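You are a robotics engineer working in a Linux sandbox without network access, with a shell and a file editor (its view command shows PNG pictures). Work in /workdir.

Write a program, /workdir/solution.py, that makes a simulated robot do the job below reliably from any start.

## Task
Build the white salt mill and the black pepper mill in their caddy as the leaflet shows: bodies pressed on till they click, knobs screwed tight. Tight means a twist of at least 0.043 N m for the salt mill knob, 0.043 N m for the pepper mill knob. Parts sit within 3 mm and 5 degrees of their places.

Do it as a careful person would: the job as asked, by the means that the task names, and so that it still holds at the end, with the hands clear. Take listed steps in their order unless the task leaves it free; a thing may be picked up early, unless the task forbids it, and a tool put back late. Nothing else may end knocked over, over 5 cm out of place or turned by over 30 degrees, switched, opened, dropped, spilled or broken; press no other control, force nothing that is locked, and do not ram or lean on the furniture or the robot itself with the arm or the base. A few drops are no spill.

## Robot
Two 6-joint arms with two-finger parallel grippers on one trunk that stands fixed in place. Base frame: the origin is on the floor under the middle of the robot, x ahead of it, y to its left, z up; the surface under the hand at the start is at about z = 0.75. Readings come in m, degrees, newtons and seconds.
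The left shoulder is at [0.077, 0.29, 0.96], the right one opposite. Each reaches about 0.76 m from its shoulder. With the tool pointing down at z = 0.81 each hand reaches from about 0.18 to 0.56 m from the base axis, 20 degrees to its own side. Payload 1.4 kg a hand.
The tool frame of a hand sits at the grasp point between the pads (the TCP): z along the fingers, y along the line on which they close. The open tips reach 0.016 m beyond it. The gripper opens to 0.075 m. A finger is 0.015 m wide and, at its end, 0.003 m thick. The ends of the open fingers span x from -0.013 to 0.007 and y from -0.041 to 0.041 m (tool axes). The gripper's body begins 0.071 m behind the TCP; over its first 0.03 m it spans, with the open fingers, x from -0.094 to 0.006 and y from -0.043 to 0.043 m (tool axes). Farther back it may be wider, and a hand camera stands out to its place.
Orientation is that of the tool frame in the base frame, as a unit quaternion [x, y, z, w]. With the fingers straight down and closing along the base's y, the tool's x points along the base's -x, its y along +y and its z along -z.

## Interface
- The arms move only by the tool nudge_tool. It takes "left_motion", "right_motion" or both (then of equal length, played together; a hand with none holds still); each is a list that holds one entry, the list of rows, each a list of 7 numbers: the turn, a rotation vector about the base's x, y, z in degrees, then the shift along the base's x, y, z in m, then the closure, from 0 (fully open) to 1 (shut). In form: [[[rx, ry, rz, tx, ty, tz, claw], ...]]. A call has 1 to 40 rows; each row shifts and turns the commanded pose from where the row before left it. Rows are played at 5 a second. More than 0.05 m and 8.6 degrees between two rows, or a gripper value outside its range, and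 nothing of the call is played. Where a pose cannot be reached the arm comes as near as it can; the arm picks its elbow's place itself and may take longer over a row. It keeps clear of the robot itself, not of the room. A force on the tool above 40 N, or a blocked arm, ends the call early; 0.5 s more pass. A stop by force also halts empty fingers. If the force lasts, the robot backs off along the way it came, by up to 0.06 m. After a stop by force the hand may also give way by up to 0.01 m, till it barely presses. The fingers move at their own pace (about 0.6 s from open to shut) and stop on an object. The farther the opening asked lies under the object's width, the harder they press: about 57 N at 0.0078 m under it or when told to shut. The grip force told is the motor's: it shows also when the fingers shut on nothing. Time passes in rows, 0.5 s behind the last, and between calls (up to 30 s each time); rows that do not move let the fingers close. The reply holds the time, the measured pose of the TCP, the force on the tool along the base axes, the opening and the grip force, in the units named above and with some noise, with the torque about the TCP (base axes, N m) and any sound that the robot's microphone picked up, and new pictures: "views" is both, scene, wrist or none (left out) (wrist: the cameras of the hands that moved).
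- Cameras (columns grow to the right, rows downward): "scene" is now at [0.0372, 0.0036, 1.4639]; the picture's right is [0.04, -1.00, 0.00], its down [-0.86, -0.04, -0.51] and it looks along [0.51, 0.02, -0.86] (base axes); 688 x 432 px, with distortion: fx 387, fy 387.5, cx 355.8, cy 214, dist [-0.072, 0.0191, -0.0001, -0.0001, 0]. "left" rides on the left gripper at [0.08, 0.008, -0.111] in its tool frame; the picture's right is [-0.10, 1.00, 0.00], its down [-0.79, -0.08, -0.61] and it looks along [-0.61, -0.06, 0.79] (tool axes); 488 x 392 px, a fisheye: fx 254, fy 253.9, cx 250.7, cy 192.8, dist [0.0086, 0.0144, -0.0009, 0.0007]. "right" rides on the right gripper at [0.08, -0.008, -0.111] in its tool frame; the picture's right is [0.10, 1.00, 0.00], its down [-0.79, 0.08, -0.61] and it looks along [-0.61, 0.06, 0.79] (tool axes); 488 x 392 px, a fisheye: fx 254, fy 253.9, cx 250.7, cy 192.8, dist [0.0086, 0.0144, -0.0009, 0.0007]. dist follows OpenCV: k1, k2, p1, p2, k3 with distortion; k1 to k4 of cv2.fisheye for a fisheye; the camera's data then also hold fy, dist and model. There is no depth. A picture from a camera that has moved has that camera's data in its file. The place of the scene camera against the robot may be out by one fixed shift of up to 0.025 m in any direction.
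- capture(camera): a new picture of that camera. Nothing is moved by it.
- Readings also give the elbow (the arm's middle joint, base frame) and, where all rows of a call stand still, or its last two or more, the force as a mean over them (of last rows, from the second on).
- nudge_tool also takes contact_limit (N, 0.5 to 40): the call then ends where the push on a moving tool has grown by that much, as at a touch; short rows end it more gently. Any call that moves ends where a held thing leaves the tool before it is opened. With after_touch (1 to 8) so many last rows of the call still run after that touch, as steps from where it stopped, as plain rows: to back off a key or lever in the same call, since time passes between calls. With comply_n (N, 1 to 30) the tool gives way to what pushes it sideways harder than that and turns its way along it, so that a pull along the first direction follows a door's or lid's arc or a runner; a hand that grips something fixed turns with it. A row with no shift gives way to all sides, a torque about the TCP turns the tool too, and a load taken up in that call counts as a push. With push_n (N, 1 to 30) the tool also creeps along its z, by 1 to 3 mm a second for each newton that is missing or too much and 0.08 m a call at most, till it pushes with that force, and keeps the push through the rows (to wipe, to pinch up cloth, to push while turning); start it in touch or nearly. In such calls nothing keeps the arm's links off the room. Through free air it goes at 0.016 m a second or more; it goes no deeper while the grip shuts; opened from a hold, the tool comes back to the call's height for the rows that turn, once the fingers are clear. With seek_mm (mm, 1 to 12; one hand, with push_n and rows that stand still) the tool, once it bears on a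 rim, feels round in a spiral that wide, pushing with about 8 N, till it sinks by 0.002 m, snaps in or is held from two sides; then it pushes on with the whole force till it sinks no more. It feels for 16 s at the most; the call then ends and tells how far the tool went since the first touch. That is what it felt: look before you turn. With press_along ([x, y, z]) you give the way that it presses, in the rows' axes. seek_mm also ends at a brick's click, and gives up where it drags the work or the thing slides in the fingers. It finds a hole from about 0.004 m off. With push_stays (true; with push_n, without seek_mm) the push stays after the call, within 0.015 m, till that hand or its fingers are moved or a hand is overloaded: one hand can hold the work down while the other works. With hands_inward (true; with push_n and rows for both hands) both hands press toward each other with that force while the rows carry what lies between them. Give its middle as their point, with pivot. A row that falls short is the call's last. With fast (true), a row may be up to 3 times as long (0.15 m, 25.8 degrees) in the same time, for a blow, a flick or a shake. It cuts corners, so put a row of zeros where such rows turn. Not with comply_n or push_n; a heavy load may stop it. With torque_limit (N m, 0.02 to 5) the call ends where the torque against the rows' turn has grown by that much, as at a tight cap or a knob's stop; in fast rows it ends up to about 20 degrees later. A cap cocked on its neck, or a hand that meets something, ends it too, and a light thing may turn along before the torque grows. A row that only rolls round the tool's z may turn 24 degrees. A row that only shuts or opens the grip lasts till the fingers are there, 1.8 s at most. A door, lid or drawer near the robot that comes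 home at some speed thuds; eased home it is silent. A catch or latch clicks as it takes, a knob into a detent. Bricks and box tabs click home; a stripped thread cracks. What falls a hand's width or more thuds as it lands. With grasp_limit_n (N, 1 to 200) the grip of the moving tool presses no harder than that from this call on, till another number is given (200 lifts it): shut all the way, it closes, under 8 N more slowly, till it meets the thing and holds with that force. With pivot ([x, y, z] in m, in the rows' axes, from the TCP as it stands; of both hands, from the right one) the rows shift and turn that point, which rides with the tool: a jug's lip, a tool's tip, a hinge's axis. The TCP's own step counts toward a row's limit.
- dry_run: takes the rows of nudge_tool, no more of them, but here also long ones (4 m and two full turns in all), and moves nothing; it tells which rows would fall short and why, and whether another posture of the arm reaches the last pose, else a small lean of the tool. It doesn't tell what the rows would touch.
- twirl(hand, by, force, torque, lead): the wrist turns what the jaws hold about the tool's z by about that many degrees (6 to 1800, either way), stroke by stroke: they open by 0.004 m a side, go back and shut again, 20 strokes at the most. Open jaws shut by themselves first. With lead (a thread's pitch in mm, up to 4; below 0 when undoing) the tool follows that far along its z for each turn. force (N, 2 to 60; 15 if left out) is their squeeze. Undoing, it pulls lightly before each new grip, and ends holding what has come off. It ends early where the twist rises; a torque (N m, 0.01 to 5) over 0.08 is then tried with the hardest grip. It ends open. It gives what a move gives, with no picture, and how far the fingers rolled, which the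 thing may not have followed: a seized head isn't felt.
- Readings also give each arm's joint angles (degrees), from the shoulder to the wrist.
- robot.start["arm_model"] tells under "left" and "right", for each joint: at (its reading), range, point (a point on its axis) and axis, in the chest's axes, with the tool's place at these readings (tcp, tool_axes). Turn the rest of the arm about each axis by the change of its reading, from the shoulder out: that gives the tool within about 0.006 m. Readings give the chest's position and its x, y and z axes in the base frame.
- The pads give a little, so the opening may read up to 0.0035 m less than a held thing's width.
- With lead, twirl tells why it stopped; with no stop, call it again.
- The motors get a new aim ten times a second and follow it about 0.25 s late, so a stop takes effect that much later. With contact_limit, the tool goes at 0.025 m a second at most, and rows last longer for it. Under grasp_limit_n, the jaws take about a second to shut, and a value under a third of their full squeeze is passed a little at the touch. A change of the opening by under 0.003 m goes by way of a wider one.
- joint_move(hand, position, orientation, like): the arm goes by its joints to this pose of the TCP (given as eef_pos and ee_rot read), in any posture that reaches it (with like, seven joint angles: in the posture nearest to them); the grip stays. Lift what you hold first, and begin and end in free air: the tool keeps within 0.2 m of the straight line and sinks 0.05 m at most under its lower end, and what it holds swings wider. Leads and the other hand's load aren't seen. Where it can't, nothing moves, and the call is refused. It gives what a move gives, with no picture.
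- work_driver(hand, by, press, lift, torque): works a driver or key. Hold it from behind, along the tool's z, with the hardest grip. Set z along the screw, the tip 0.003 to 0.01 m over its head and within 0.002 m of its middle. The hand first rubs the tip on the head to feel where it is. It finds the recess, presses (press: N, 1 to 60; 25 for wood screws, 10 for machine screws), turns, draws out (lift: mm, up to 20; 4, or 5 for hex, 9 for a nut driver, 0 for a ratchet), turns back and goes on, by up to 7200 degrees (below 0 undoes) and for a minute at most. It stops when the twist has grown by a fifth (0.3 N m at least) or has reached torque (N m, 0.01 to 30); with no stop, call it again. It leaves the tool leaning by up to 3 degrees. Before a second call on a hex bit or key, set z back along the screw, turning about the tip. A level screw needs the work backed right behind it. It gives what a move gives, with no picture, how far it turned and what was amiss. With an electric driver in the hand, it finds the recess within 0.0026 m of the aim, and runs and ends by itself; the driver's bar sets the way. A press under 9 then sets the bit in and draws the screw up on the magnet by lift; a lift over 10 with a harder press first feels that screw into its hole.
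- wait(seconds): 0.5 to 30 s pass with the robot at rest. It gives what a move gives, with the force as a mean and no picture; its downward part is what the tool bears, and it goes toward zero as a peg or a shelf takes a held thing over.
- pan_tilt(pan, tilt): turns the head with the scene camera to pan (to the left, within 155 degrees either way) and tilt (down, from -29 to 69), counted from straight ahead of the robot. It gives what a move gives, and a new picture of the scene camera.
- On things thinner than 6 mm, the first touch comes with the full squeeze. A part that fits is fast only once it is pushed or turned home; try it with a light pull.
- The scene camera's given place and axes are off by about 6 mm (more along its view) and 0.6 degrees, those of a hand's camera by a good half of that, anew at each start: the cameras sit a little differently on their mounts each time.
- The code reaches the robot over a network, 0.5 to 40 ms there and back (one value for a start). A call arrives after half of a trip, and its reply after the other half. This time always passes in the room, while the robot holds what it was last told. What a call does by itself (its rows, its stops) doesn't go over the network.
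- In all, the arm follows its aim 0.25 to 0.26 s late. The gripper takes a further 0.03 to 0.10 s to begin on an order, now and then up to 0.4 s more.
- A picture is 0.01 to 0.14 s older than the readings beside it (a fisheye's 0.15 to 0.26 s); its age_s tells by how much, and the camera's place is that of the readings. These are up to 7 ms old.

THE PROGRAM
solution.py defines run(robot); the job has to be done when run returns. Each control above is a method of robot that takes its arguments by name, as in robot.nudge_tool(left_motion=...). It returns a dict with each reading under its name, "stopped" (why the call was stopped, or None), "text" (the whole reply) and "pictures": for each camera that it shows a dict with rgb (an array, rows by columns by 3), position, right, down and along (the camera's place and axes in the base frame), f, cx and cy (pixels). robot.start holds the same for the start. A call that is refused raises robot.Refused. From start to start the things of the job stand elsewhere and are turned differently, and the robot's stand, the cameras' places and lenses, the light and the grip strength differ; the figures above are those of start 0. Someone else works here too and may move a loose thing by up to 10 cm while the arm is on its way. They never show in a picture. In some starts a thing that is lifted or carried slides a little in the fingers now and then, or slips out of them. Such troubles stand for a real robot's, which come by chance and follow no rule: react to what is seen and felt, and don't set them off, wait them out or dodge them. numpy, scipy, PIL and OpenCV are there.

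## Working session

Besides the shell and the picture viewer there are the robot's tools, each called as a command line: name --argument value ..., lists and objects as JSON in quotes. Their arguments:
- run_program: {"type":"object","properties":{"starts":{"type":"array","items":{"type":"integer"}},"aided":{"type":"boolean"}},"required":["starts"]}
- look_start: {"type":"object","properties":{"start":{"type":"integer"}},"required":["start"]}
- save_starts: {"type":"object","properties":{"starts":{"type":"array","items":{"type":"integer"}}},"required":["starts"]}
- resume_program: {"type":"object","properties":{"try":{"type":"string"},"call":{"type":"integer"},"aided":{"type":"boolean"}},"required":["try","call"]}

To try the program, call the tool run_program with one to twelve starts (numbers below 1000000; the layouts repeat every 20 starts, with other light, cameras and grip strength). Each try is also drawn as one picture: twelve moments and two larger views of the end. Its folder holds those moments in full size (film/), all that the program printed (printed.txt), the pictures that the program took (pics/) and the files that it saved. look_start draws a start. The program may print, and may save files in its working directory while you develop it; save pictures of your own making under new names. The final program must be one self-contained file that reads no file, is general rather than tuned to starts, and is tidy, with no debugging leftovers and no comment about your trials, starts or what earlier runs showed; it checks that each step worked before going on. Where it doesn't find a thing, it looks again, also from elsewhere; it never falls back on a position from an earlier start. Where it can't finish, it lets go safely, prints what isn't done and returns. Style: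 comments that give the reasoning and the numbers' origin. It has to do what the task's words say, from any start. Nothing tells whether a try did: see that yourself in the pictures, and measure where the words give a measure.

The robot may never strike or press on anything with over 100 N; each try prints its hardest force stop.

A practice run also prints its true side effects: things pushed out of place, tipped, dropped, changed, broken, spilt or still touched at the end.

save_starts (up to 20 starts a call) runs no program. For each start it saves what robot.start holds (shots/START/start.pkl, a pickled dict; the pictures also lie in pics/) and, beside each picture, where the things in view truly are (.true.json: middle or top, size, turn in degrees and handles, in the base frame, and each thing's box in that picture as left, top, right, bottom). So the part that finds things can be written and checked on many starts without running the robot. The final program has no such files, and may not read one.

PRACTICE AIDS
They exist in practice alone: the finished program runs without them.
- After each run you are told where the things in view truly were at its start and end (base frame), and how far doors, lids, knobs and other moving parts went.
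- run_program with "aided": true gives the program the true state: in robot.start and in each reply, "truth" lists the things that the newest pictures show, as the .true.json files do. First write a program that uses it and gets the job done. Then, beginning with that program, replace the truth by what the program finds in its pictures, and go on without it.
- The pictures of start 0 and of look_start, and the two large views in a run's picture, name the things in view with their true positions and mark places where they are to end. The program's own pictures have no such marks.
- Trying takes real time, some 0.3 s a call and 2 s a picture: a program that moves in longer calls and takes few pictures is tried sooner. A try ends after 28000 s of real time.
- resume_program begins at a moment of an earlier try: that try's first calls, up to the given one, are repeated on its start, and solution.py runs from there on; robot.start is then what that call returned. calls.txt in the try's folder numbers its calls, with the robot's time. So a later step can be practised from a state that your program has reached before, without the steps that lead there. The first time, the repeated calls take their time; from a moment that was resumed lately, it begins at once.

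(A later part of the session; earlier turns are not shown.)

```bash
cd /workdir && cat src/p3_view.py src/p4_arm.py
```

```text
# ---------------------------------------------------------------- what is believed

class Belief:
    """A Kalman filter's state: small corrections to every uncertain quantity, and their covariance."""

    def __init__(self):
        self.x, self.P = np.zeros(0), np.zeros((0, 0))

    def add(self, spread):
        n = len(spread)
        self.x, self.P = np.pad(self.x, (0, n)), np.pad(self.P, (0, n))
        block = slice(len(self.x) - n, len(self.x))
        self.forget(block, spread)
        return block

    def forget(self, block, spread):
        self.x[block] = self.P[block, :] = self.P[:, block] = 0
        self.loosen(block, spread)

    def loosen(self, block, spread):
        self.P[block, block] += np.diag(np.square(spread))

    def fade(self, block, kept, spread):
        self.x[block] *= kept
        self.P[block, :] *= kept
        self.P[:, block] *= kept
        self.loosen(block, spread * np.sqrt(1 - kept ** 2))


def spread(shift, tilt):
    """Standard deviations of a pose, from mm and degrees (one number or three of each)."""
    return np.r_[np.ones(3) * shift * MM, np.ones(3) * tilt * DEG]


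class Frame:
    """An uncertain pose that rides on a parent frame, or on the room where that is None."""

    def __init__(self, belief, parent=None, p=np.zeros(3), R=np.eye(3), doubt=np.zeros(6)):
        self.belief, self.block = belief, belief.add(doubt)
        self.parent, self.p, self.R = parent, np.array(p, float), R

    def attach(self, parent, p, R, doubt):
        self.parent, self.p, self.R = parent, np.array(p, float), R
        self.belief.forget(self.block, doubt)

    def local(self):
        x = self.belief.x[self.block]
        return self.p + x[:3], turn(x[3:]) @ self.R

    def pose(self):
        p, R = self.local()
        if self.parent is None:
            return p, R
        origin, axes = self.parent.pose()
        return origin + axes @ p, axes @ R

    def twists(self):
        """The frame's shift and turn about the room's origin for a unit of each state."""
        if self.parent is None:
            G, axes = np.zeros((6, len(self.belief.x))), np.eye(3)
        else:
            G, axes = self.parent.twists(), self.parent.pose()[1]
        G[:, self.block] = np.block([[axes, skew(self.pose()[0]) @ axes], [0 * axes, axes]])
        return G


class Thing(Frame):
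    def __init__(self, belief, kind, mill=None):
        super().__init__(belief)
        self.kind, self.mill, self.shape = kind, mill, SHAPES.get(kind)
        self.name = f"{mill} {kind}" if mill else kind
        self.known = self.home = False

    def attach(self, parent, p, R, doubt):
        super().attach(parent, p, R, doubt)
        self.known = True


# ---------------------------------------------------------------- pictures

class View:
    """A picture with its lens; the camera's pose is a Frame, so it follows the belief."""

    def __init__(self, picture, camera):
        self.camera, self.fisheye = camera, picture["model"] == "fisheye"
        self.K = np.array([[picture["f"], 0, picture["cx"]], [0, picture["fy"], picture["cy"]], [0, 0, 1.0]])
        self.dist = np.array(picture["dist"], float)
        self.rgb = picture["rgb"]
        self.image = cv2.GaussianBlur(self.rgb.astype(np.float32), (0, 0), 0.6)
        self.height, self.width = self.rgb.shape[:2]
        self.free = np.pad(np.ones((self.height - 8, self.width - 8), np.uint8), 4)
        if self.fisheye:
            v, u = np.ogrid[:self.height, :self.width]
            self.free[np.hypot(u - self.K[0, 2], v - self.K[1, 2]) > 1.06 * self.K[0, 0]] = 0
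        self.responses = {}
        self.refresh()

    def refresh(self):
        self.p, self.R = self.camera.pose()

    def project(self, X):
        c, k = (np.reshape(X, (-1, 3)) - self.p) @ self.R, self.dist
        if self.fisheye:
            r = np.hypot(c[:, 0], c[:, 1]) + 1e-12
            angle = np.arctan2(r, c[:, 2])
            scale = angle * np.polyval([*k[::-1], 1], np.minimum(angle, 1.4) ** 2) / r
            x, y = c[:, 0] * scale, c[:, 1] * scale
        else:
            x, y = c[:, :2].T / np.maximum(c[:, 2], 0.01)
            r2 = np.minimum(x * x + y * y, 2.5)
            scale = np.polyval([k[4], k[1], k[0], 1], r2)
            x, y = (x * scale + 2 * k[2] * x * y + k[3] * (r2 + 2 * x * x),
                    y * scale + 2 * k[3] * x * y + k[2] * (r2 + 2 * y * y))
        return np.c_[self.K[0, 0] * x + self.K[0, 2], self.K[1, 1] * y + self.K[1, 2]]

    def rays(self, uv):
        undistort = cv2.fisheye.undistortPoints if self.fisheye else cv2.undistortPoints
        xy = undistort(np.array(uv, float).reshape(-1, 1, 2), self.K, self.dist).reshape(-1, 2)
        return unit(np.c_[xy, np.ones(len(xy))] @ self.R.T)

    def on_plane(self, uv, z):
        d = self.rays(uv)
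        return self.p + d * ((z - self.p[2]) / np.minimum(d[:, 2], -1e-3))[:, None]

    def flow(self, X):
        """Pixels moved for a unit twist of the points: an array points x 2 x 6."""
        uv = self.project(X)
        g = np.stack([self.project(X + step) - uv for step in np.eye(3) * 1e-5], axis=2) * 1e5
        return np.concatenate([g, np.cross(X[:, None], g)], axis=2)

    def at(self, image, uv):
        u = np.clip(uv[..., 0] + 0.5, 0, self.width - 1).astype(int)
        return image[np.clip(uv[..., 1] + 0.5, 0, self.height - 1).astype(int), u]

    def sample(self, uv):
        uv = uv.astype(np.float32)
        return cv2.remap(self.image, uv[..., 0], uv[..., 1], cv2.INTER_CUBIC, borderMode=cv2.BORDER_REPLICATE)

    def cover(self, X, margin):
        """Mark the outline of the points X, and margin pixels round it, as not to be used."""
        hull = cv2.convexHull(np.clip(self.project(X), -4000, 4000).round().astype(np.int32))
        cv2.fillConvexPoly(self.free, hull, 0)
        cv2.polylines(self.free, [hull], True, 0, 2 * margin + 1)

    def response(self, slack):
        """For eight directions, how clearly an edge runs that way within slack pixels."""
        if slack not in self.responses:
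            gx, gy = (cv2.Sobel(self.image, -1, k, 1 - k, scale=1 / 8) for k in (1, 0))
            xx, xy, yy = ((a * b).sum(axis=2) for a, b in ((gx, gx), (gx, gy), (gy, gy)))
            disc = cv2.getStructuringElement(cv2.MORPH_ELLIPSE, (2 * slack + 1,) * 2)
            maps, faint = [], 3 + 0.045 * self.image.mean(axis=2)
            for a in np.arange(8) * np.pi / 8:
                c, s = float(np.cos(a)), float(np.sin(a))
                share = (xx * c * c + 2 * xy * c * s + yy * s * s) / (xx + yy + faint ** 2)
                maps.append(cv2.GaussianBlur(cv2.dilate(share * share * self.free, disc), (0, 0), 0.3 + slack / 2))
            self.responses[slack] = np.stack(maps)
        return self.responses[slack]

    def edge_score(self, uv, normals, slack):
        """The response at outline points; points that can't be seen get a middling value."""
        u = np.clip(uv[..., 0] + 0.5, 0, self.width - 1).astype(np.int32)
        v = np.clip(uv[..., 1] + 0.5, 0, self.height - 1).astype(np.int32)
        way = np.round(np.arctan2(normals[:, 1], normals[:, 0]) * 8 / np.pi).astype(int) % 8
        return np.where(self.free[v, u], self.response(slack)[way, v, u], 0.2)

    def steps(self, uv, normals, reach):
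        """Offset along the normals to the most likely colour step, and that step's strength."""
        s = np.arange(-np.ceil(2 * reach) - 3, np.ceil(2 * reach) + 4) / 2
        colours = self.sample(uv[:, None] + s[:, None] * normals[:, None])
        slope = np.linalg.norm(colours[:, 2:] - colours[:, :-2], axis=2)
        s, middle = s[2:-2], slope[:, 1:-1]
        peak = (middle >= slope[:, :-2]) & (middle > slope[:, 2:])
        merit = peak * np.sqrt(middle) * np.exp(-0.5 * (s / (0.8 * reach)) ** 2)
        i, j = np.arange(len(uv)), merit.argmax(axis=1)
        a, b, c = slope[i, j], slope[i, j + 1], slope[i, j + 2]
        strength = b * peak[i, j] / (4 + 0.08 * colours[i, j + 2].mean(axis=1))
        return s[j] + 0.25 * np.clip((a - c) / np.minimum(a - 2 * b + c, -1e-6), -1, 1), strength


def hidden(X, eye, solids):
    """Which points lie behind one of the solids, given as (shape, place, axes)."""
    out = np.zeros(len(X), bool)
    far = np.linalg.norm(eye - X, axis=1)
    way = (eye - X) / far[:, None]
    for shape, p, R in solids:
        x, e = (X - p) @ R, way @ R
        a = e[:, 0] ** 2 + e[:, 1] ** 2 + 1e-12
        b = (x[:, 0] * e[:, 0] + x[:, 1] * e[:, 1]) / a
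        half = np.sqrt(np.maximum(b * b - (x[:, 0] ** 2 + x[:, 1] ** 2 - shape.radius ** 2) / a, 0))
        ends = np.sort(np.c_[-x[:, 2], shape.height - x[:, 2]] / (e[:, 2:] + 1e-9), axis=1)
        first = np.maximum(np.maximum(-b - half, ends[:, 0]), 0.5 * MM)
        last = np.minimum(np.minimum(half - b, ends[:, 1]), far)
        k = np.nonzero((last > first) & ~out)[0]
        if len(k):
            s = first[k, None] + (last - first)[k, None] * np.linspace(0, 1, 28) ** 1.5
            out[k] = shape.inside(x[k, None] + s[..., None] * e[k, None]).any(axis=1)
    return out


def outline(view, shape, p, R, solids, gap=2.0):
    """The visible edge points of a shape, about gap pixels apart: in its own frame, and their
    outward normals in the picture."""
    rows = shape.edges((view.p - p) @ R)
    X = rows[:, :3] @ R.T + p
    uv = view.project(X)
    k = np.nonzero(view.at(view.free, uv))[0]
    cell = np.floor(uv[k] / gap).astype(int)
    k = k[np.unique(cell[:, 0] * 4096 + cell[:, 1], return_index=True)[1]]
    if len(k):
        k = k[~hidden(X[k], view.p, solids)]
    along, out = (view.project(X[k] + rows[k, i:i + 3] @ R.T * 1e-5) - uv[k] for i in (3, 6))
    normals = unit(along[:, ::-1] * [-1, 1])
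    return rows[k, :3], normals * np.where((normals * out).sum(axis=1) < 0, -1, 1)[:, None]


class Trace:
    """One thing's outline in one picture, and what it tells about their relative pose."""

    # What the edges can't tell, in pixels: a shift common to all of them, and a swelling by
    # blur and shadow.
    SCATTER, COMMON = 0.6, np.array([0.15, 0.15, 0.3])

    def __init__(self, view, thing, solids):
        self.view, self.thing = view, thing
        self.points, self.normals = outline(view, thing.shape, *thing.pose(), solids)
        self.support = 0.0

    def linearise(self):
        p, R = self.thing.pose()
        X = self.points @ R.T + p
        self.uv, self.flow = self.view.project(X), self.view.flow(X)
        self.G = self.thing.twists() - self.view.camera.twists()
        self.J = np.einsum("ni,nij->nj", self.normals, self.flow)

    def doubt(self):
        """How many pixels the outline may lie from where it is expected."""
        C = self.G @ self.thing.belief.P @ self.G.T
        return np.sqrt(np.einsum("nij,jk,nik->n", self.flow, C, self.flow).mean())

    def measure(self, reach):
        self.reach = reach
        self.offsets, strength = self.view.steps(self.uv, self.normals, reach)
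        self.clear = np.minimum(strength, 1) ** 2
        self.swell = 0.0

    def equations(self, change):
        """Rows A, y with A @ (change of the state) = y up to unit noise; stray edges count less."""
        miss = self.offsets - self.J @ (self.G @ change) - self.swell
        self.support = np.mean(np.sqrt(self.clear) * np.exp(-0.5 * (miss / 0.7) ** 2))
        scatter = self.SCATTER * max(1.0, self.reach / 2)
        weight = np.sqrt(self.clear / (1 + (miss / (0.3 * self.reach)) ** 2) ** 1.5) / scatter
        rows = np.c_[self.normals, np.ones(len(miss)), self.J, self.offsets] * weight[:, None]
        prior = np.pad(np.diag(1 / self.COMMON), ((0, 7), (0, 7)))
        T = np.linalg.qr(np.vstack([rows, prior]), mode="r")
        self.swell = np.linalg.solve(T[:3, :3], T[:3, 9] - T[:3, 3:9] @ (self.G @ change))[2]
        return T[3:9, 3:9] @ self.G, T[3:9, 9]


def search(belief, view, traces, rng, count=2500):
    """Move the state to where the outlines lie best on the picture's edges, by trying many
    draws from its uncertainty and then, ever more finely, round the best of them."""
    G = np.vstack([t.G for t in traces])
    values, vectors = np.linalg.eigh(G @ belief.P @ G.T)
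    kept = values > 1e-12
    to_state = belief.P @ G.T @ vectors[:, kept] / np.sqrt(values[kept])
    thin = max(1, sum(len(t.uv) for t in traces) // 250)
    uv, normals = (np.vstack([getattr(t, name)[::thin] for t in traces]) for name in ("uv", "normals"))
    moves = np.vstack([t.flow[::thin].reshape(-1, 6) @ t.G @ to_state for t in traces])
    _, sizes, modes = np.linalg.svd(moves / np.sqrt(len(uv)), full_matrices=False)
    modes, sizes = modes[sizes > 0.5], sizes[sizes > 0.5]
    moves = (moves @ modes.T).T.astype(np.float32)
    best, stride = np.zeros((1, len(sizes))), np.full(len(sizes), 1.3)
    for slack in (5, 3, 2, 1):
        if slack > 1 and sizes.max(initial=0) < 1.5 * slack:
            continue
        draws = best[rng.integers(len(best), size=count)] + stride * rng.standard_normal((count, len(sizes)))
        draws = np.vstack([best, draws])
        places = uv.astype(np.float32) + (draws.astype(np.float32) @ moves).reshape(len(draws), -1, 2)
        merit = view.edge_score(places, normals, slack).mean(axis=1) - 0.002 * (draws ** 2).sum(axis=1)
        best, stride = draws[np.argsort(-merit)[:12]], np.minimum(0.6 * slack / sizes, 0.5)
        count = 700
    belief.x += to_state @ modes.T @ best[0]
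    view.refresh()


def settle(belief, view, traces, prior, reaches):
    """Gauss-Newton steps of the state toward the edges, from the prior state; returns the
    covariance that would follow."""
    for reach in reaches:
        for trace in traces:
            trace.linearise()
            trace.measure(reach)
        change = np.zeros_like(prior)
        for _ in range(4):
            A, y = (np.concatenate(part) for part in zip(*(t.equations(change) for t in traces)))
            AP = A @ belief.P
            gain = np.linalg.solve(AP @ A.T + np.eye(len(y)), AP).T
            change = prior - belief.x + gain @ (y + A @ (belief.x - prior))
        belief.x += change
        view.refresh()
    P = belief.P - gain @ AP
    return (P + P.T) / 2


# ---------------------------------------------------------------- an arm

class Arm:
    """One arm: where its tool truly is, given the readings, and how to bring it somewhere.

    The readings come from the motors. The true pose differs by an offset of each joint, a sag
    in proportion to its load, its play, and the seat of the arm's base; all are states of the
    belief, learnt from the hand's pictures. "drift" takes up the rest near the present posture.
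    """

    # As the readings show: how far each joint trails its aim by friction (the shoulder the more,
    # the more it bears), how far it hangs, how exactly it comes to rest (it slips in jumps),
    # and its stiffness in N m a radian.
    FRICTION = np.array([0.2, 0.35, 0.4, 0.56, 0.42, 0.4]) * DEG
    BY_LOAD, HANG = np.array([0, 0.07, 0, 0, 0, 0]) * DEG, np.array([0, 0.15, 0, 0.1, 0.05, 0]) * DEG
    SCATTER = np.array([0.1, 0.17, 0.25, 0.17, 0.13, 0.13]) * DEG
    STIFFNESS = np.array([80, 80, 80, 10, 10, 10])
    DRIFT = np.array([0.07, 0.08, 0.1, 0.12, 0.12, 0.12]) * DEG

    def __init__(self, belief, name, reply):
        self.belief, self.name, self.side = belief, name, SIDE[name]
        self.base = Frame(belief, None, shoulder(self.side), np.eye(3), spread(10, np.array([0.3, 1.0, 0.2])))
        self.offset = belief.add(np.full(6, 2.0 * DEG))
        self.sag = belief.add(np.array([0, 0.2, 0.2, 0.8, 0.8, 0.3]) * DEG)
        self.play = belief.add(np.array([0.25, 0.05, 0.05, 0.1, 0.15, 0.15]) * DEG)
        self.drift = belief.add(self.DRIFT)
        # The camera's given place, and the given doubt of it.
        self.camera = Frame(belief, self, [0.0804, 0.008 * self.side, -0.1113],
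                            rz((90 + 5.6 * self.side) * DEG) @ rx(-37.74 * DEG), spread(3, 0.3))
        self.fingers = Thing(belief, "fingers")
        self.fingers.attach(self, np.zeros(3), np.eye(3), np.zeros(6))
        self.q, self.flank, self.closure, self.held = None, np.zeros(6), 0.0, None
        self.resting = self.steadying = False
        self.trail, self.run, self.meant = np.zeros((2, 6)), np.zeros(6), np.zeros(6)
        self.read(reply)
        self.aim = self.read_pose

    def read(self, reply):
        """Take the readings: the joint angles are given to 0.1 degrees, the TCP more finely."""
        angles = np.array(reply[self.name + "_joint angles"])[[0, 1, 3, 4, 5, 6]]
        q = (angles - [0, 0, 90, 90, 90, 0]) * [-self.side, 1, 1, 1, self.side, self.side] * DEG
        self.read_pose = (np.array(reply[self.name + "_eef_pos"]),
                          Rotation.from_quat(reply[self.name + "_ee_rot"]).as_matrix())
        p, R, points, axes = forward(self.side, q)
        weights = 0.06 * DEG / spread(0.1, 0.05)
        J = np.c_[np.cross(axes, p - points), axes].T * weights[:, None]
        miss = np.r_[self.read_pose[0] - p, turn_vector(self.read_pose[1] @ R.T)] * weights
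        q += np.linalg.solve(J.T @ J + np.eye(6), J.T @ miss)
        if self.q is not None:
            moved = q - self.q
            self.flank = np.clip(self.flank + moved / (0.3 * DEG) * (np.abs(moved) > 0.08 * DEG), -1, 1)
            self.belief.fade(self.drift, np.exp(-np.linalg.norm(moved) / 0.35 - 0.01), self.DRIFT)
        self.q, self.loads = q, weight_torques(*forward(self.side, q))
        self.opening = reply[self.name + "_grip_width"]
        self.force = np.array(reply.get(self.name + "_mean force", reply[self.name + "_force"]))
        self.moment = np.array(reply[self.name + "_moment"])

    def bent(self, loads, flank):
        x = self.belief.x
        return x[self.offset] + x[self.sag] * loads + x[self.play] * flank + x[self.drift]

    def posture(self):
        return self.q + self.bent(self.loads, self.flank)

    def chain(self, posture=None):
        p, R, points, axes = forward(self.side, self.posture() if posture is None else posture)
        origin, seat = self.base.pose()
        root = shoulder(self.side)
        return origin + seat @ (p - root), seat @ R, origin + (points - root) @ seat.T, axes @ seat.T

    def pose(self):
        return self.chain()[:2]

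    def twists(self):
        _, _, points, axes = self.chain()
        J, G = np.c_[np.cross(points, axes), axes].T, self.base.twists()
        G[:, self.offset] = G[:, self.drift] = J
        G[:, self.sag], G[:, self.play] = J * self.loads, J * self.flank
        return G

    def posture_for(self, p, R):
        """The true joint angles for a true pose, or for arrays of poses."""
        origin, seat = self.base.pose()
        return inverse(self.side, (p - origin) @ seat + shoulder(self.side), seat.T @ R)

    def leeway(self, posture):
        """Both the true joints and their readings must keep off the stops."""
        return np.minimum(leeway(posture), leeway(posture - self.bent(self.loads, self.flank)))

    def reading_for(self, posture):
        loads = weight_torques(*forward(self.side, posture))
        q = posture - self.bent(loads, self.flank)
        # A joint that turns back first crosses its play.
        return posture - self.bent(loads, np.clip(self.flank + (q - self.q) / (0.6 * DEG), -1, 1))

    def line(self, p, R, step=0.02):
        """Postures along the straight way from here to a pose, as far as the arm reaches."""
        p0, R0 = self.pose()
        swing = turn_vector(R @ R0.T)
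        n = int(max(np.linalg.norm(p - p0) / step, np.linalg.norm(swing) / (6 * DEG))) + 1
        # The last steps are shorter, so that the arm doesn't overshoot.
        shares = np.r_[1:n, n - 0.4, n - 0.13, n] / n if step > 0.006 else np.r_[1:n + 1] / n
        path = np.array([self.posture_for(p0 + (p - p0) * k, turn(swing * k) @ R0) for k in shares])
        return path[np.cumsum(self.leeway(path) < min(-3 * DEG, self.leeway(self.posture()))) == 0]

    def arc(self, point):
        """How a point of the tool frame moves for a radian of the shoulder."""
        origin, axes, points, hinges = self.chain()
        return np.cross(hinges[1], origin + axes @ point - points[1])

    def trimmed(self, p, R, point, weights):
        """The posture nearest to a pose that a small move can be trusted to reach, or None if
        staying is as good. Each joint that moves adds its scatter, so few are moved. The miss
        (shift and turn) is taken at a point of the tool frame and multiplied by weights."""
        origin, axes, points, hinges = self.chain()
        J = weights @ np.c_[np.cross(hinges, origin + axes @ point - points), hinges].T
        miss = weights @ np.r_[p - origin + (R - axes) @ point, turn_vector(R @ axes.T)]
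        best, least = None, miss @ miss
        for moved in list(product((0, 1), repeat=6))[1:]:
            step = np.linalg.solve((J * moved).T @ (J * moved) + np.eye(6) / (8 * DEG) ** 2, (J * moved).T @ miss)
            cost = np.sum((J @ step - miss) ** 2) + np.sum((J * moved * self.SCATTER) ** 2)
            if cost < least and self.leeway(self.posture() + step) > -3 * DEG:
                best, least = self.posture() + step, cost
        return best

    def friction(self):
        return self.FRICTION + self.BY_LOAD * np.abs(self.loads)

    def rows(self, path, push=0.0, point=np.zeros(3)):
        """Rows for nudge_tool through postures. Each moving joint is aimed beyond its waypoint
        by its friction; a joint that has nowhere to go is aimed where it stands. For a downward
        push (N, one value or one for each posture) at a point of the tool frame, each joint is
        aimed farther by what it yields, so that the soft wrist doesn't turn it sideways."""
        rows, last, run = [], self.q, np.zeros(6)
        for posture, force in zip(path, np.broadcast_to(push, len(path))):
            q = self.reading_for(posture)
            moving = np.abs(q - last) > 0.07 * DEG
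            step = moving * (q - last)
            run, last = step + run * (run * step >= 0), last + step
            p, R, points, axes = forward(self.side, q)
            friction = self.FRICTION + self.BY_LOAD * np.abs(weight_torques(p, R, points, axes))
            give = -force * np.cross(axes, p + R @ point - points)[:, 2] / self.STIFFNESS
            trail = self.trail[(run > 0).astype(int), range(6)]
            way = np.where(run != 0, np.sign(run), np.clip(give / (0.3 * DEG), -1, 1))
            rows += self.aim_at(q + way * (friction + trail) - self.HANG + give)
            self.run, self.meant = run, q
        return rows

    def learn_trail(self):
        """After a move through free air: note how far the joints that ran stopped short."""
        k = np.nonzero(np.abs(self.run) > 1.5 * DEG)[0]
        short = np.sign(self.run) * np.clip(self.meant - self.q, -0.6 * DEG, 0.6 * DEG)
        self.trail[(self.run[k] > 0).astype(int), k] += 0.4 * short[k]
        self.trail = np.clip(self.trail, -0.6 * self.FRICTION, 1.2 * self.FRICTION)

    def aim_at(self, q):
        """Rows that bring the aim to these joint angles. The robot takes shifts to 0.1 mm, so
        they are rounded here, or the aim would wander unnoticed."""
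        start, goal = inverse(self.side, *self.aim), np.clip(q, LOWEST + 0.3 * DEG, HIGHEST - 0.3 * DEG)
        start = self.q if np.isnan(start).any() else start
        for n in range(1 + int(np.abs(goal - start).max() / (8 * DEG)), 200):
            steps, (p, R) = [], self.aim
            for k in range(1, n + 1):
                place, axes = forward(self.side, start + (goal - start) * k / n)[:2]
                steps.append(np.r_[(turn_vector(axes @ R.T) / DEG).round(2), (place - p).round(4)])
                p, R = p + steps[-1][3:], turn(steps[-1][:3] * DEG) @ R
            if (np.linalg.norm(np.reshape(steps, (-1, 2, 3)), axis=2) < [8.4, 0.048]).all():
                break
        self.aim = p, R
        return [[*map(float, step), self.closure] for step in steps]

    def lag(self):
        """How far the joints are from their aim, beyond what friction explains."""
        return np.nan_to_num(np.max(np.abs(inverse(self.side, *self.aim) - self.q) - self.friction()))

    def open_to(self, width):
        self.closure = float(np.clip(1 - width / 0.075, 0, 1))

    def ease(self):
        """Rows that take the strain off the joints, so that they neither creep nor spring."""
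        return self.rows([self.posture()])

    def still(self, count):
        return [[0.0] * 6 + [self.closure]] * count

    def pieces(self, posture=None, opening=None):
        """The whole arm as convex sets of points in the room; its links are about 0.09 m thick."""
        p, R, points, _ = self.chain(posture)
        middles = np.vstack([np.linspace(a, b, 4, endpoint=False) for a, b in zip(points[1:4], points[2:5])] + [points[4]])
        balls = middles[:, None] + 0.047 * unit(box(-1, 1, -1, 1, -1, 1, 1))
        return [placed(X, p, R) for X in hand_pieces(opening or self.opening)] + [np.vstack(pair) for pair in zip(balls, balls[1:])]

    def mask(self, view):
        """Leave the hand's own fingers, carriage and body out of its picture."""
        p, R = self.pose()
        for side in (-1, 1):
            corners = np.vstack([FINGER, FINGER_ROOT])
            view.cover(finger_points(corners, self.opening, side) @ R.T + p, 3)
        for y0, y1, x, z in ((-0.07, 0.07, 0.007, -0.069), (-0.04, 0.023, 0.009, -0.064)):
            ys = np.linspace(y0, y1, 9) if x < 0.01 else (np.linspace(y0, y1, 9) + self.opening / 2) * self.side
            view.cover(np.array([(x, y, depth) for y in ys for depth in (z, -0.16)]) @ R.T + p, 3)
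```

```bash
cd /workdir && cat src/p5_world.py src/p6_plan.py src/p7_hands.py
```

```text
# ---------------------------------------------------------------- the robot and what it knows

class World:
    """The robot's calls, and the belief about arms, cameras and things that follows from them."""

    def __init__(self, robot):
        self.robot, self.reply, self.heard = robot, robot.start, ""
        self.rng = np.random.default_rng(0)
        self.belief = Belief()
        self.arms = {name: Arm(self.belief, name, robot.start) for name in SIDE}
        self.things, self.clutter = [], np.zeros(Room.CELLS, np.float32)

    def call(self, tool, **arguments):
        self.reply = reply = getattr(self.robot, tool)(**arguments)
        for arm in self.arms.values():
            arm.read(reply)
        self.heard += " ".join(line for line in reply["text"].split("\n") if line.startswith("heard"))
        return reply

    def play(self, arm, rows, **options):
        """Play rows; true if all of them were played."""
        for first in range(0, len(rows), 40):
            extra = options if first + 40 >= len(rows) else {k: v for k, v in options.items() if k != "views"}
            reply = self.call("nudge_tool", **{arm.name + "_motion": [rows[first:first + 40]]}, **extra)
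            if reply["stopped"] or "out of reach" in reply["text"]:
                arm.aim = arm.read_pose
                return False
        return True

    def solids(self):
        return [(t.shape, *t.pose()) for t in self.things if t.known]

    def take_in(self, view, things, solids):
        """Fit the things' outlines to a picture and learn from those that fit; returns how well
        each thing in view fits, from 0 to 1."""
        def traced():
            traces = [Trace(view, t, solids()) for t in things]
            traces = [t for t in traces if len(t.points) >= 10]
            for trace in traces:
                trace.linearise()
            return traces

        prior, traces = self.belief.x.copy(), traced()
        if traces and max(t.doubt() for t in traces) > 2:
            search(self.belief, view, traces, self.rng)
            traces = traced()
        if not traces:
            return {}
        settle(self.belief, view, traces, prior, (4, 2.5))
        traces = traced()
        if not traces:
            return {}
        P = settle(self.belief, view, traces, prior, (2, 1.5))
        good = [t for t in traces if t.support > 0.3]
        if not good:
            self.belief.x = prior
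        else:
            self.belief.P = P if len(good) == len(traces) else settle(self.belief, view, good, prior, (1.5,))
        view.refresh()
        return {t.thing: t.support for t in traces}

    def other(self, arm):
        return next(a for a in self.arms.values() if a is not arm)

    def see(self, arm):
        """Learn from the hand's picture in the last reply."""
        self.view = view = View(self.reply["pictures"][arm.name], arm.camera)
        if arm.opening > 0.06 and not arm.held:
            arm.fingers.shape = Fingers(arm.opening)
            self.take_in(view, [arm.fingers], list)
            view.responses.clear()
        arm.mask(view)
        if not self.other(arm).resting:
            for X in self.other(arm).pieces():
                view.cover(X, 1)
        return self.take_in(view, [t for t in self.things if t.known], self.solids)

# ---------------------------------------------------------------- keeping clear

REST = np.array([0.2, 0.33, 1.0])  # the left hand's resting place, out of the head's view


class Room:
    """A height map of all that stands on the table, swollen by several margins."""

    CELL, CORNER, CELLS = 2 * MM, np.array([-0.1, -0.9]), (550, 900)
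    MARGINS = np.array([0, 4, 8, 14, 22, 32]) * MM

    def __init__(self, clutter, things, pieces=()):
        self.map = clutter.copy()
        for X in pieces:
            self.raise_to(X)
        for thing in things:
            p, R = thing.pose()
            if isinstance(thing.shape, Slab):
                self.raise_to(thing.shape.rows[:, :3] @ R.T + p)
                continue
            for z in np.linspace(0, thing.shape.height, int(thing.shape.height / 0.006) + 2):
                # A thin rod counts as thicker, so that it can't slip between the hand's points.
                self.raise_to((OUTWARD[::8] * max(thing.shape.radius_at(z), 0.006) + UP * z) @ R.T + p)
        discs = (cv2.getStructuringElement(cv2.MORPH_ELLIPSE, (2 * round(m / self.CELL) + 1,) * 2) for m in self.MARGINS)
        self.levels = np.stack([cv2.dilate(self.map, disc) for disc in discs], axis=-1)

    @classmethod
    def cell(cls, X):
        return np.clip((X[..., :2] - cls.CORNER) / cls.CELL + 0.5, 0, np.subtract(cls.CELLS, 1)).astype(np.int32)

    def raise_to(self, X):
        cells = self.cell(X)
        low, high = cells.min(axis=0), cells.max(axis=0) + 1
        inside = cv2.fillConvexPoly(np.zeros(high - low, np.uint8), cv2.convexHull((cells - low)[:, ::-1].copy()), 1)
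        patch = self.map[low[0]:high[0], low[1]:high[1]]
        np.maximum(patch, inside * np.float32(X[:, 2].max()), out=patch)

    def clearance(self, X):
        """The least gap of each set of points (the last axis but one) to any thing."""
        cells = self.cell(X)
        above = (X[..., 2:].astype(np.float32) - self.levels[cells[..., 0], cells[..., 1]]).min(axis=-2)
        return np.minimum(above, self.MARGINS).max(axis=-1)


def robot_gap(arm, X):
    """The gap of sets of points to the trunk and to the other hand at its resting place."""
    x, y = X[..., 0], X[..., 1] * arm.side
    return np.minimum(np.hypot(x, y) - 0.13, np.hypot(x - REST[0] + 0.02, y + REST[1]) - 0.12).min(axis=-1)


def link_cloud(points):
    """Points under the wrist and the forearm, which are about 0.09 m thick."""
    middles = np.vstack([np.linspace(points[2], points[3], 6), points[4:5]])
    return (middles[:, None] + 0.045 * np.vstack([OUTWARD[::16] * 0.8 - UP * 0.6, -UP])).reshape(-1, 3)


def route(arm, goal, room):
    """Postures from here to the goal posture, by way of one or two raised ones, spaced by how
    near they pass to anything; None if no way is clear."""
    cloud = hand_cloud(round(max(arm.opening, 0.075 * (1 - arm.closure)), 3))
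    if arm.held:
        cloud = np.vstack([cloud, placed(arm.held.shape.cloud(), *arm.held.local())])

    def survey(postures):
        chains = [arm.chain(q) for q in postures]
        X = np.array([np.vstack([placed(cloud, p, R), link_cloud(points)]) for p, R, points, _ in chains])
        return X, np.min([room.clearance(X), robot_gap(arm, X), X[..., 2].min(axis=1) - TABLE], axis=0)

    def leg(a, b):
        span = np.abs(b - a) @ [0.5, 0.45, 0.35, 0.25, 0.18, 0.12]
        gaps = survey(np.linspace(a, b, int(span / 0.025) + 2))[1]
        return span * (1 + 12 * np.mean((1 - gaps / 0.032) ** 2)) + 100 * (gaps.min() < least)

    def raised(q):
        """Postures above q with the same pitch of the hand, as far as the wrist allows."""
        tucks = np.array([(25, -25), (5, -5), (0, -25), (-15, 20)]) * DEG
        choices = [q[1:3] + share * (tuck - q[1:3]) for tuck in tucks for share in (0.3, 0.6, 1)]
        choices += [q[1:3] + np.array(step) * DEG for step in ((-7, 0), (-15, 0), (-8, -12), (-18, -18), (-28, 0))]
        out = np.array([[q[0], a, b, min(q[1:4].sum() - a - b, -9 * DEG), *q[4:]] for a, b in choices])
        return [q, *out[arm.leeway(out) > 2 * DEG]]

    start = arm.posture()
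    least = min(0.008, survey([start, goal])[1].min() - MM)
    ups, downs = ([(leg(end, q), q) for q in raised(end)] for end in (start, goal))
    ways = sorted((c + d + np.abs(b - a) @ [0.5, 0.45, 0.35, 0.25, 0.18, 0.12], i, j)
                  for i, (c, a) in enumerate(ups) for j, (d, b) in enumerate(downs))
    best, corners = 100, None
    for bound, i, j in ways:
        if bound >= best:
            break
        cost = ups[i][0] + downs[j][0] + leg(ups[i][1], downs[j][1])
        if cost < best:
            best, corners = 0.95 * cost, [start, ups[i][1], downs[j][1], goal]
    if corners is None:
        return None
    # The arm trails its rows and so cuts corners by about half a row: rows are short where it
    # is tight, and toward the end, so that the arm comes to rest without swinging.
    fine = np.vstack([np.linspace(a, b, int(np.abs(b - a).max() / DEG) + 2) for a, b in zip(corners, corners[1:])])
    X, gaps = survey(fine)
    steps = np.linalg.norm(np.diff(X[:, :len(cloud)], axis=0), axis=2).max(axis=1)
    to_go = np.cumsum(steps[::-1])[::-1]
    pace = np.minimum(np.clip(1.5 * gaps[1:], 0.012, 0.05), 0.012 + 0.5 * to_go)
    clock = np.r_[0, np.cumsum(np.maximum(steps / pace, np.abs(np.diff(fine, axis=0)).max(axis=1) / (7 * DEG)) + 1e-9)]
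    ticks = np.linspace(0, clock[-1], int(clock[-1]) + 2)[1:]
    return np.stack([np.interp(ticks, clock, joint) for joint in fine.T], axis=1)


# ---------------------------------------------------------------- choosing a grip

YAWS = np.arange(48) * 7.5 * DEG
SPINS = np.array([rz(a) for a in YAWS])
LEANS = np.arange(-35, 61, 5) * DEG
PAD = np.array([0, 0, 0.008])  # the middle of the pads' square ends, in the tool frame


def grip_on(kind, lean):
    """A part's pose in the tool frame when the fingers lean so to its axis, with their lowest
    corner at the part's grip height."""
    height = PARTS[kind].grip + 0.0065 * np.cos(lean) + 0.0068 * abs(np.sin(lean))
    axes = attitude(0, lean).T
    return PAD - height * axes[:, 2], axes


def tool_at(grip, p, R):
    """The tool's pose that gives a gripped part this pose (or these poses)."""
    axes = R @ grip[1].T
    return p - axes @ grip[0], axes


class Stand:
    """A place where the hand takes or leaves a part: its lower end is at p, turned by each of
    turns, and it goes straight through the given heights over p. The whole hand must keep off
    the room; what the part sits on or slides over (own) only concerns the hand's body."""

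    def __init__(self, p, turns, rises, opening, room, own=None):
        self.p, self.turns, self.rises, self.room, self.own = p, turns, np.array(rises), room, own
        self.cloud = hand_cloud(opening)

    def costs(self, arm, grip):
        """How awkward each turn is; infinite where the hand can't reach or hasn't room."""
        places, axes = tool_at(grip, self.p, self.turns)
        places = places + UP * self.rises[:, None, None]
        postures = arm.posture_for(places, np.broadcast_to(axes, (*places.shape, 3)))
        spare = arm.leeway(postures).min(axis=0)
        costs, k = np.full(len(axes), np.inf), np.nonzero(spare > 1.5 * DEG)[0]
        if len(k):
            X = placed(self.cloud, places[:, k], axes[k])
            body = X[0][:, self.cloud[:, 2] < -0.06]
            gap = np.min([*self.room.clearance(X), robot_gap(arm, body), body[..., 2].min(axis=-1) - TABLE - 0.004], axis=0)
            if self.own:
                gap = np.minimum(gap, 2 * self.own.clearance(body))
            cost = (2 * np.maximum(1 - spare[k] / (12 * DEG), 0) ** 2 + 3 * np.maximum(1 - gap / 0.022, 0) ** 2
                    + 0.12 * postures[0, k, 5] ** 2)
            costs[k] = np.where(gap > 0.0035, cost, np.inf)
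        return costs

    def table(self, arms, kind, leans=LEANS):
        """The costs for each arm, lean and turn."""
        return np.array([[self.costs(arm, grip_on(kind, lean)) for lean in leans] for arm in arms])


def best_grip(pick, put):
    """From two tables: the least cost of one grip for both places, its arm and lean, and the
    turns at the two places, as indices. A steep hand is stiffer and sees the fit from above."""
    costs = pick.min(axis=2) + put.min(axis=2) + 0.3 * (LEANS / (40 * DEG)) ** 2
    k = np.unravel_index(costs.argmin(), costs.shape)
    return costs[k], *k, pick[k].argmin(), put[k].argmin()


def over_span(table, count):
    """The cost of turning from each turn through the next count steps clockwise."""
    return np.max([np.roll(table, k, axis=-1) for k in range(count + 1)], axis=0)


def widest_stroke(table):
    """The lean, first turn and number of steps of the widest easy stroke in one arm's table."""
    for count in range(24, 1, -1):
        costs = over_span(table, count) + 0.3 * (LEANS[:, None] / (40 * DEG)) ** 2
        lean, first = np.unravel_index(costs.argmin(), costs.shape)
        if costs[lean, first] < 1.2 + 6 / count:
            return lean, first, count
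    return 0, 0, 0


# ---------------------------------------------------------------- moving, taking and leaving

class Setback(Exception):
    """A step didn't work out as planned; the job goes on from what is then seen."""


class Hands(World):
    def room(self, without=()):
        things = [t for t in self.things if t.known and t not in without and not isinstance(t.parent, Arm)]
        return Room(self.clutter, things, [X for arm in self.arms.values() if arm.steadying for X in arm.pieces()])

    def look(self, arm, rows=(), free=True):
        """Play rows, come to rest, and learn from the hand's picture."""
        self.play(arm, [*rows, *arm.still(2)], views="wrist")
        if free and arm.lag() > 1.2 * DEG:
            self.play(arm, arm.still(4), views="wrist")
        if free and rows:
            arm.learn_trail()
        return self.see(arm)

    def way_to(self, arm, p, R):
        """Rows that bring the hand through free air to a pose."""
        other = self.other(arm)
        if not (other.resting or other.steadying):
            self.rest(other)
        goal = arm.posture_for(p, R)
        path = route(arm, goal, self.room()) if arm.leeway(goal) > -2 * DEG else None
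        if path is None:
            raise Setback(f"no clear way for the {arm.name} hand")
        arm.resting = False
        return arm.rows(path)

    def rest(self, arm):
        path = route(arm, arm.posture_for(REST * [1, arm.side, 1], DOWN), self.room())
        if path is None:
            raise Setback(f"no clear way back for the {arm.name} hand")
        self.play(arm, arm.rows(path))
        arm.resting = True

    def rise(self, arm, by):
        p, R = arm.pose()
        return self.look(arm, arm.rows(arm.line(p + UP * by, R, step=0.011)))

    def steer(self, arm, goal, point, limits, tries=4, slant=UP):
        """Correct the tool's pose toward goal() till the miss at a point of the tool frame is
        within limits, or as small as it gets; returns that miss. A miss along slant counts as
        one in height only."""
        weights = np.diag(1 / limits)
        weights[:2, 2] = -slant[:2] / limits[:2]
        for left in range(tries, -1, -1):
            (p, R), (origin, axes) = goal(), arm.pose()
            miss = np.r_[origin - p + (axes - R) @ point, turn_vector(axes @ R.T)]
            posture = arm.trimmed(p, R, point, weights) if left and np.linalg.norm(weights @ miss) > 1.3 else None
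            if posture is None:
                return miss
            self.play(arm, arm.rows([posture]) + arm.still(1))

    def surround(self, arm, thing, grip, spin, opening):
        """Bring the open fingers down round a part, with the hand turned by spin."""
        def goal(rise=0.0):
            return tool_at(grip, thing.pose()[0] + UP * rise, spin)

        arm.open_to(opening)
        if self.look(arm, self.way_to(arm, *goal(0.045))).get(thing, 1) < 0.3:
            raise Setback(f"the {thing.name} isn't where it was")
        if self.look(arm, arm.rows(arm.line(*goal(0.005), step=0.013))).get(thing, 1) < 0.3:
            raise Setback(f"the {thing.name} isn't between the fingers")
        self.steer(arm, goal, PAD, spread(0.9, 2), 3)

    def shut(self, arm, thing, force):
        arm.open_to(0)
        self.play(arm, arm.ease() + arm.still(3), grasp_limit_n=force)
        # The pads give, so the opening reads up to 3.5 mm under the width.
        if abs(arm.opening - PARTS[thing.kind].width + 0.001) > 0.0035:
            raise Setback(f"the fingers didn't close on the {thing.name}")

    def take(self, arm, thing, grip, spin):
        """Grip a part and lift it a little."""
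        part = PARTS[thing.kind]
        self.surround(arm, thing, grip, spin, part.width + 0.022)
        self.shut(arm, thing, part.force)
        # The fingers centre the part and square it to their faces.
        (p, R), (origin, axes) = thing.pose(), arm.pose()
        p, R = (p - origin) @ axes, axes.T @ R
        height = (PAD - p) @ R[:, 2]
        middle = (p + height * R[:, 2]) * [1, 0, 1]
        R = turn_onto(R[:, 2], unit(R[:, 2] * [1, 0, 1])) @ R
        thing.attach(arm, middle - height * R[:, 2], R, spread(np.array([1.0, 0.4, 0.8]), np.array([0.5, 1.0, 0.3])))
        arm.held = thing
        self.rise(arm, 0.035)

    def upright(self, arm, p, heading):
        """The tool pose that holds the part in the hand upright on p, with the hand so turned."""
        place, axes = arm.held.local()
        R = rz(heading) @ turn_onto(DOWN @ axes[:, 2], UP) @ DOWN
        return p - R @ place, R

    def press(self, arm, force):
        """Push the held part down where it stands, and ease off again."""
        posture, point = arm.posture(), arm.held.local()[0]
        self.play(arm, arm.rows([posture] * 4, force * np.array([0.4, 0.8, 1, 1]), point))

    def let_go(self, arm, gap=0.012):
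        rows = arm.ease() + arm.still(1)
        arm.open_to(arm.opening + gap)
        self.play(arm, rows + arm.still(2))
        arm.held = None
```

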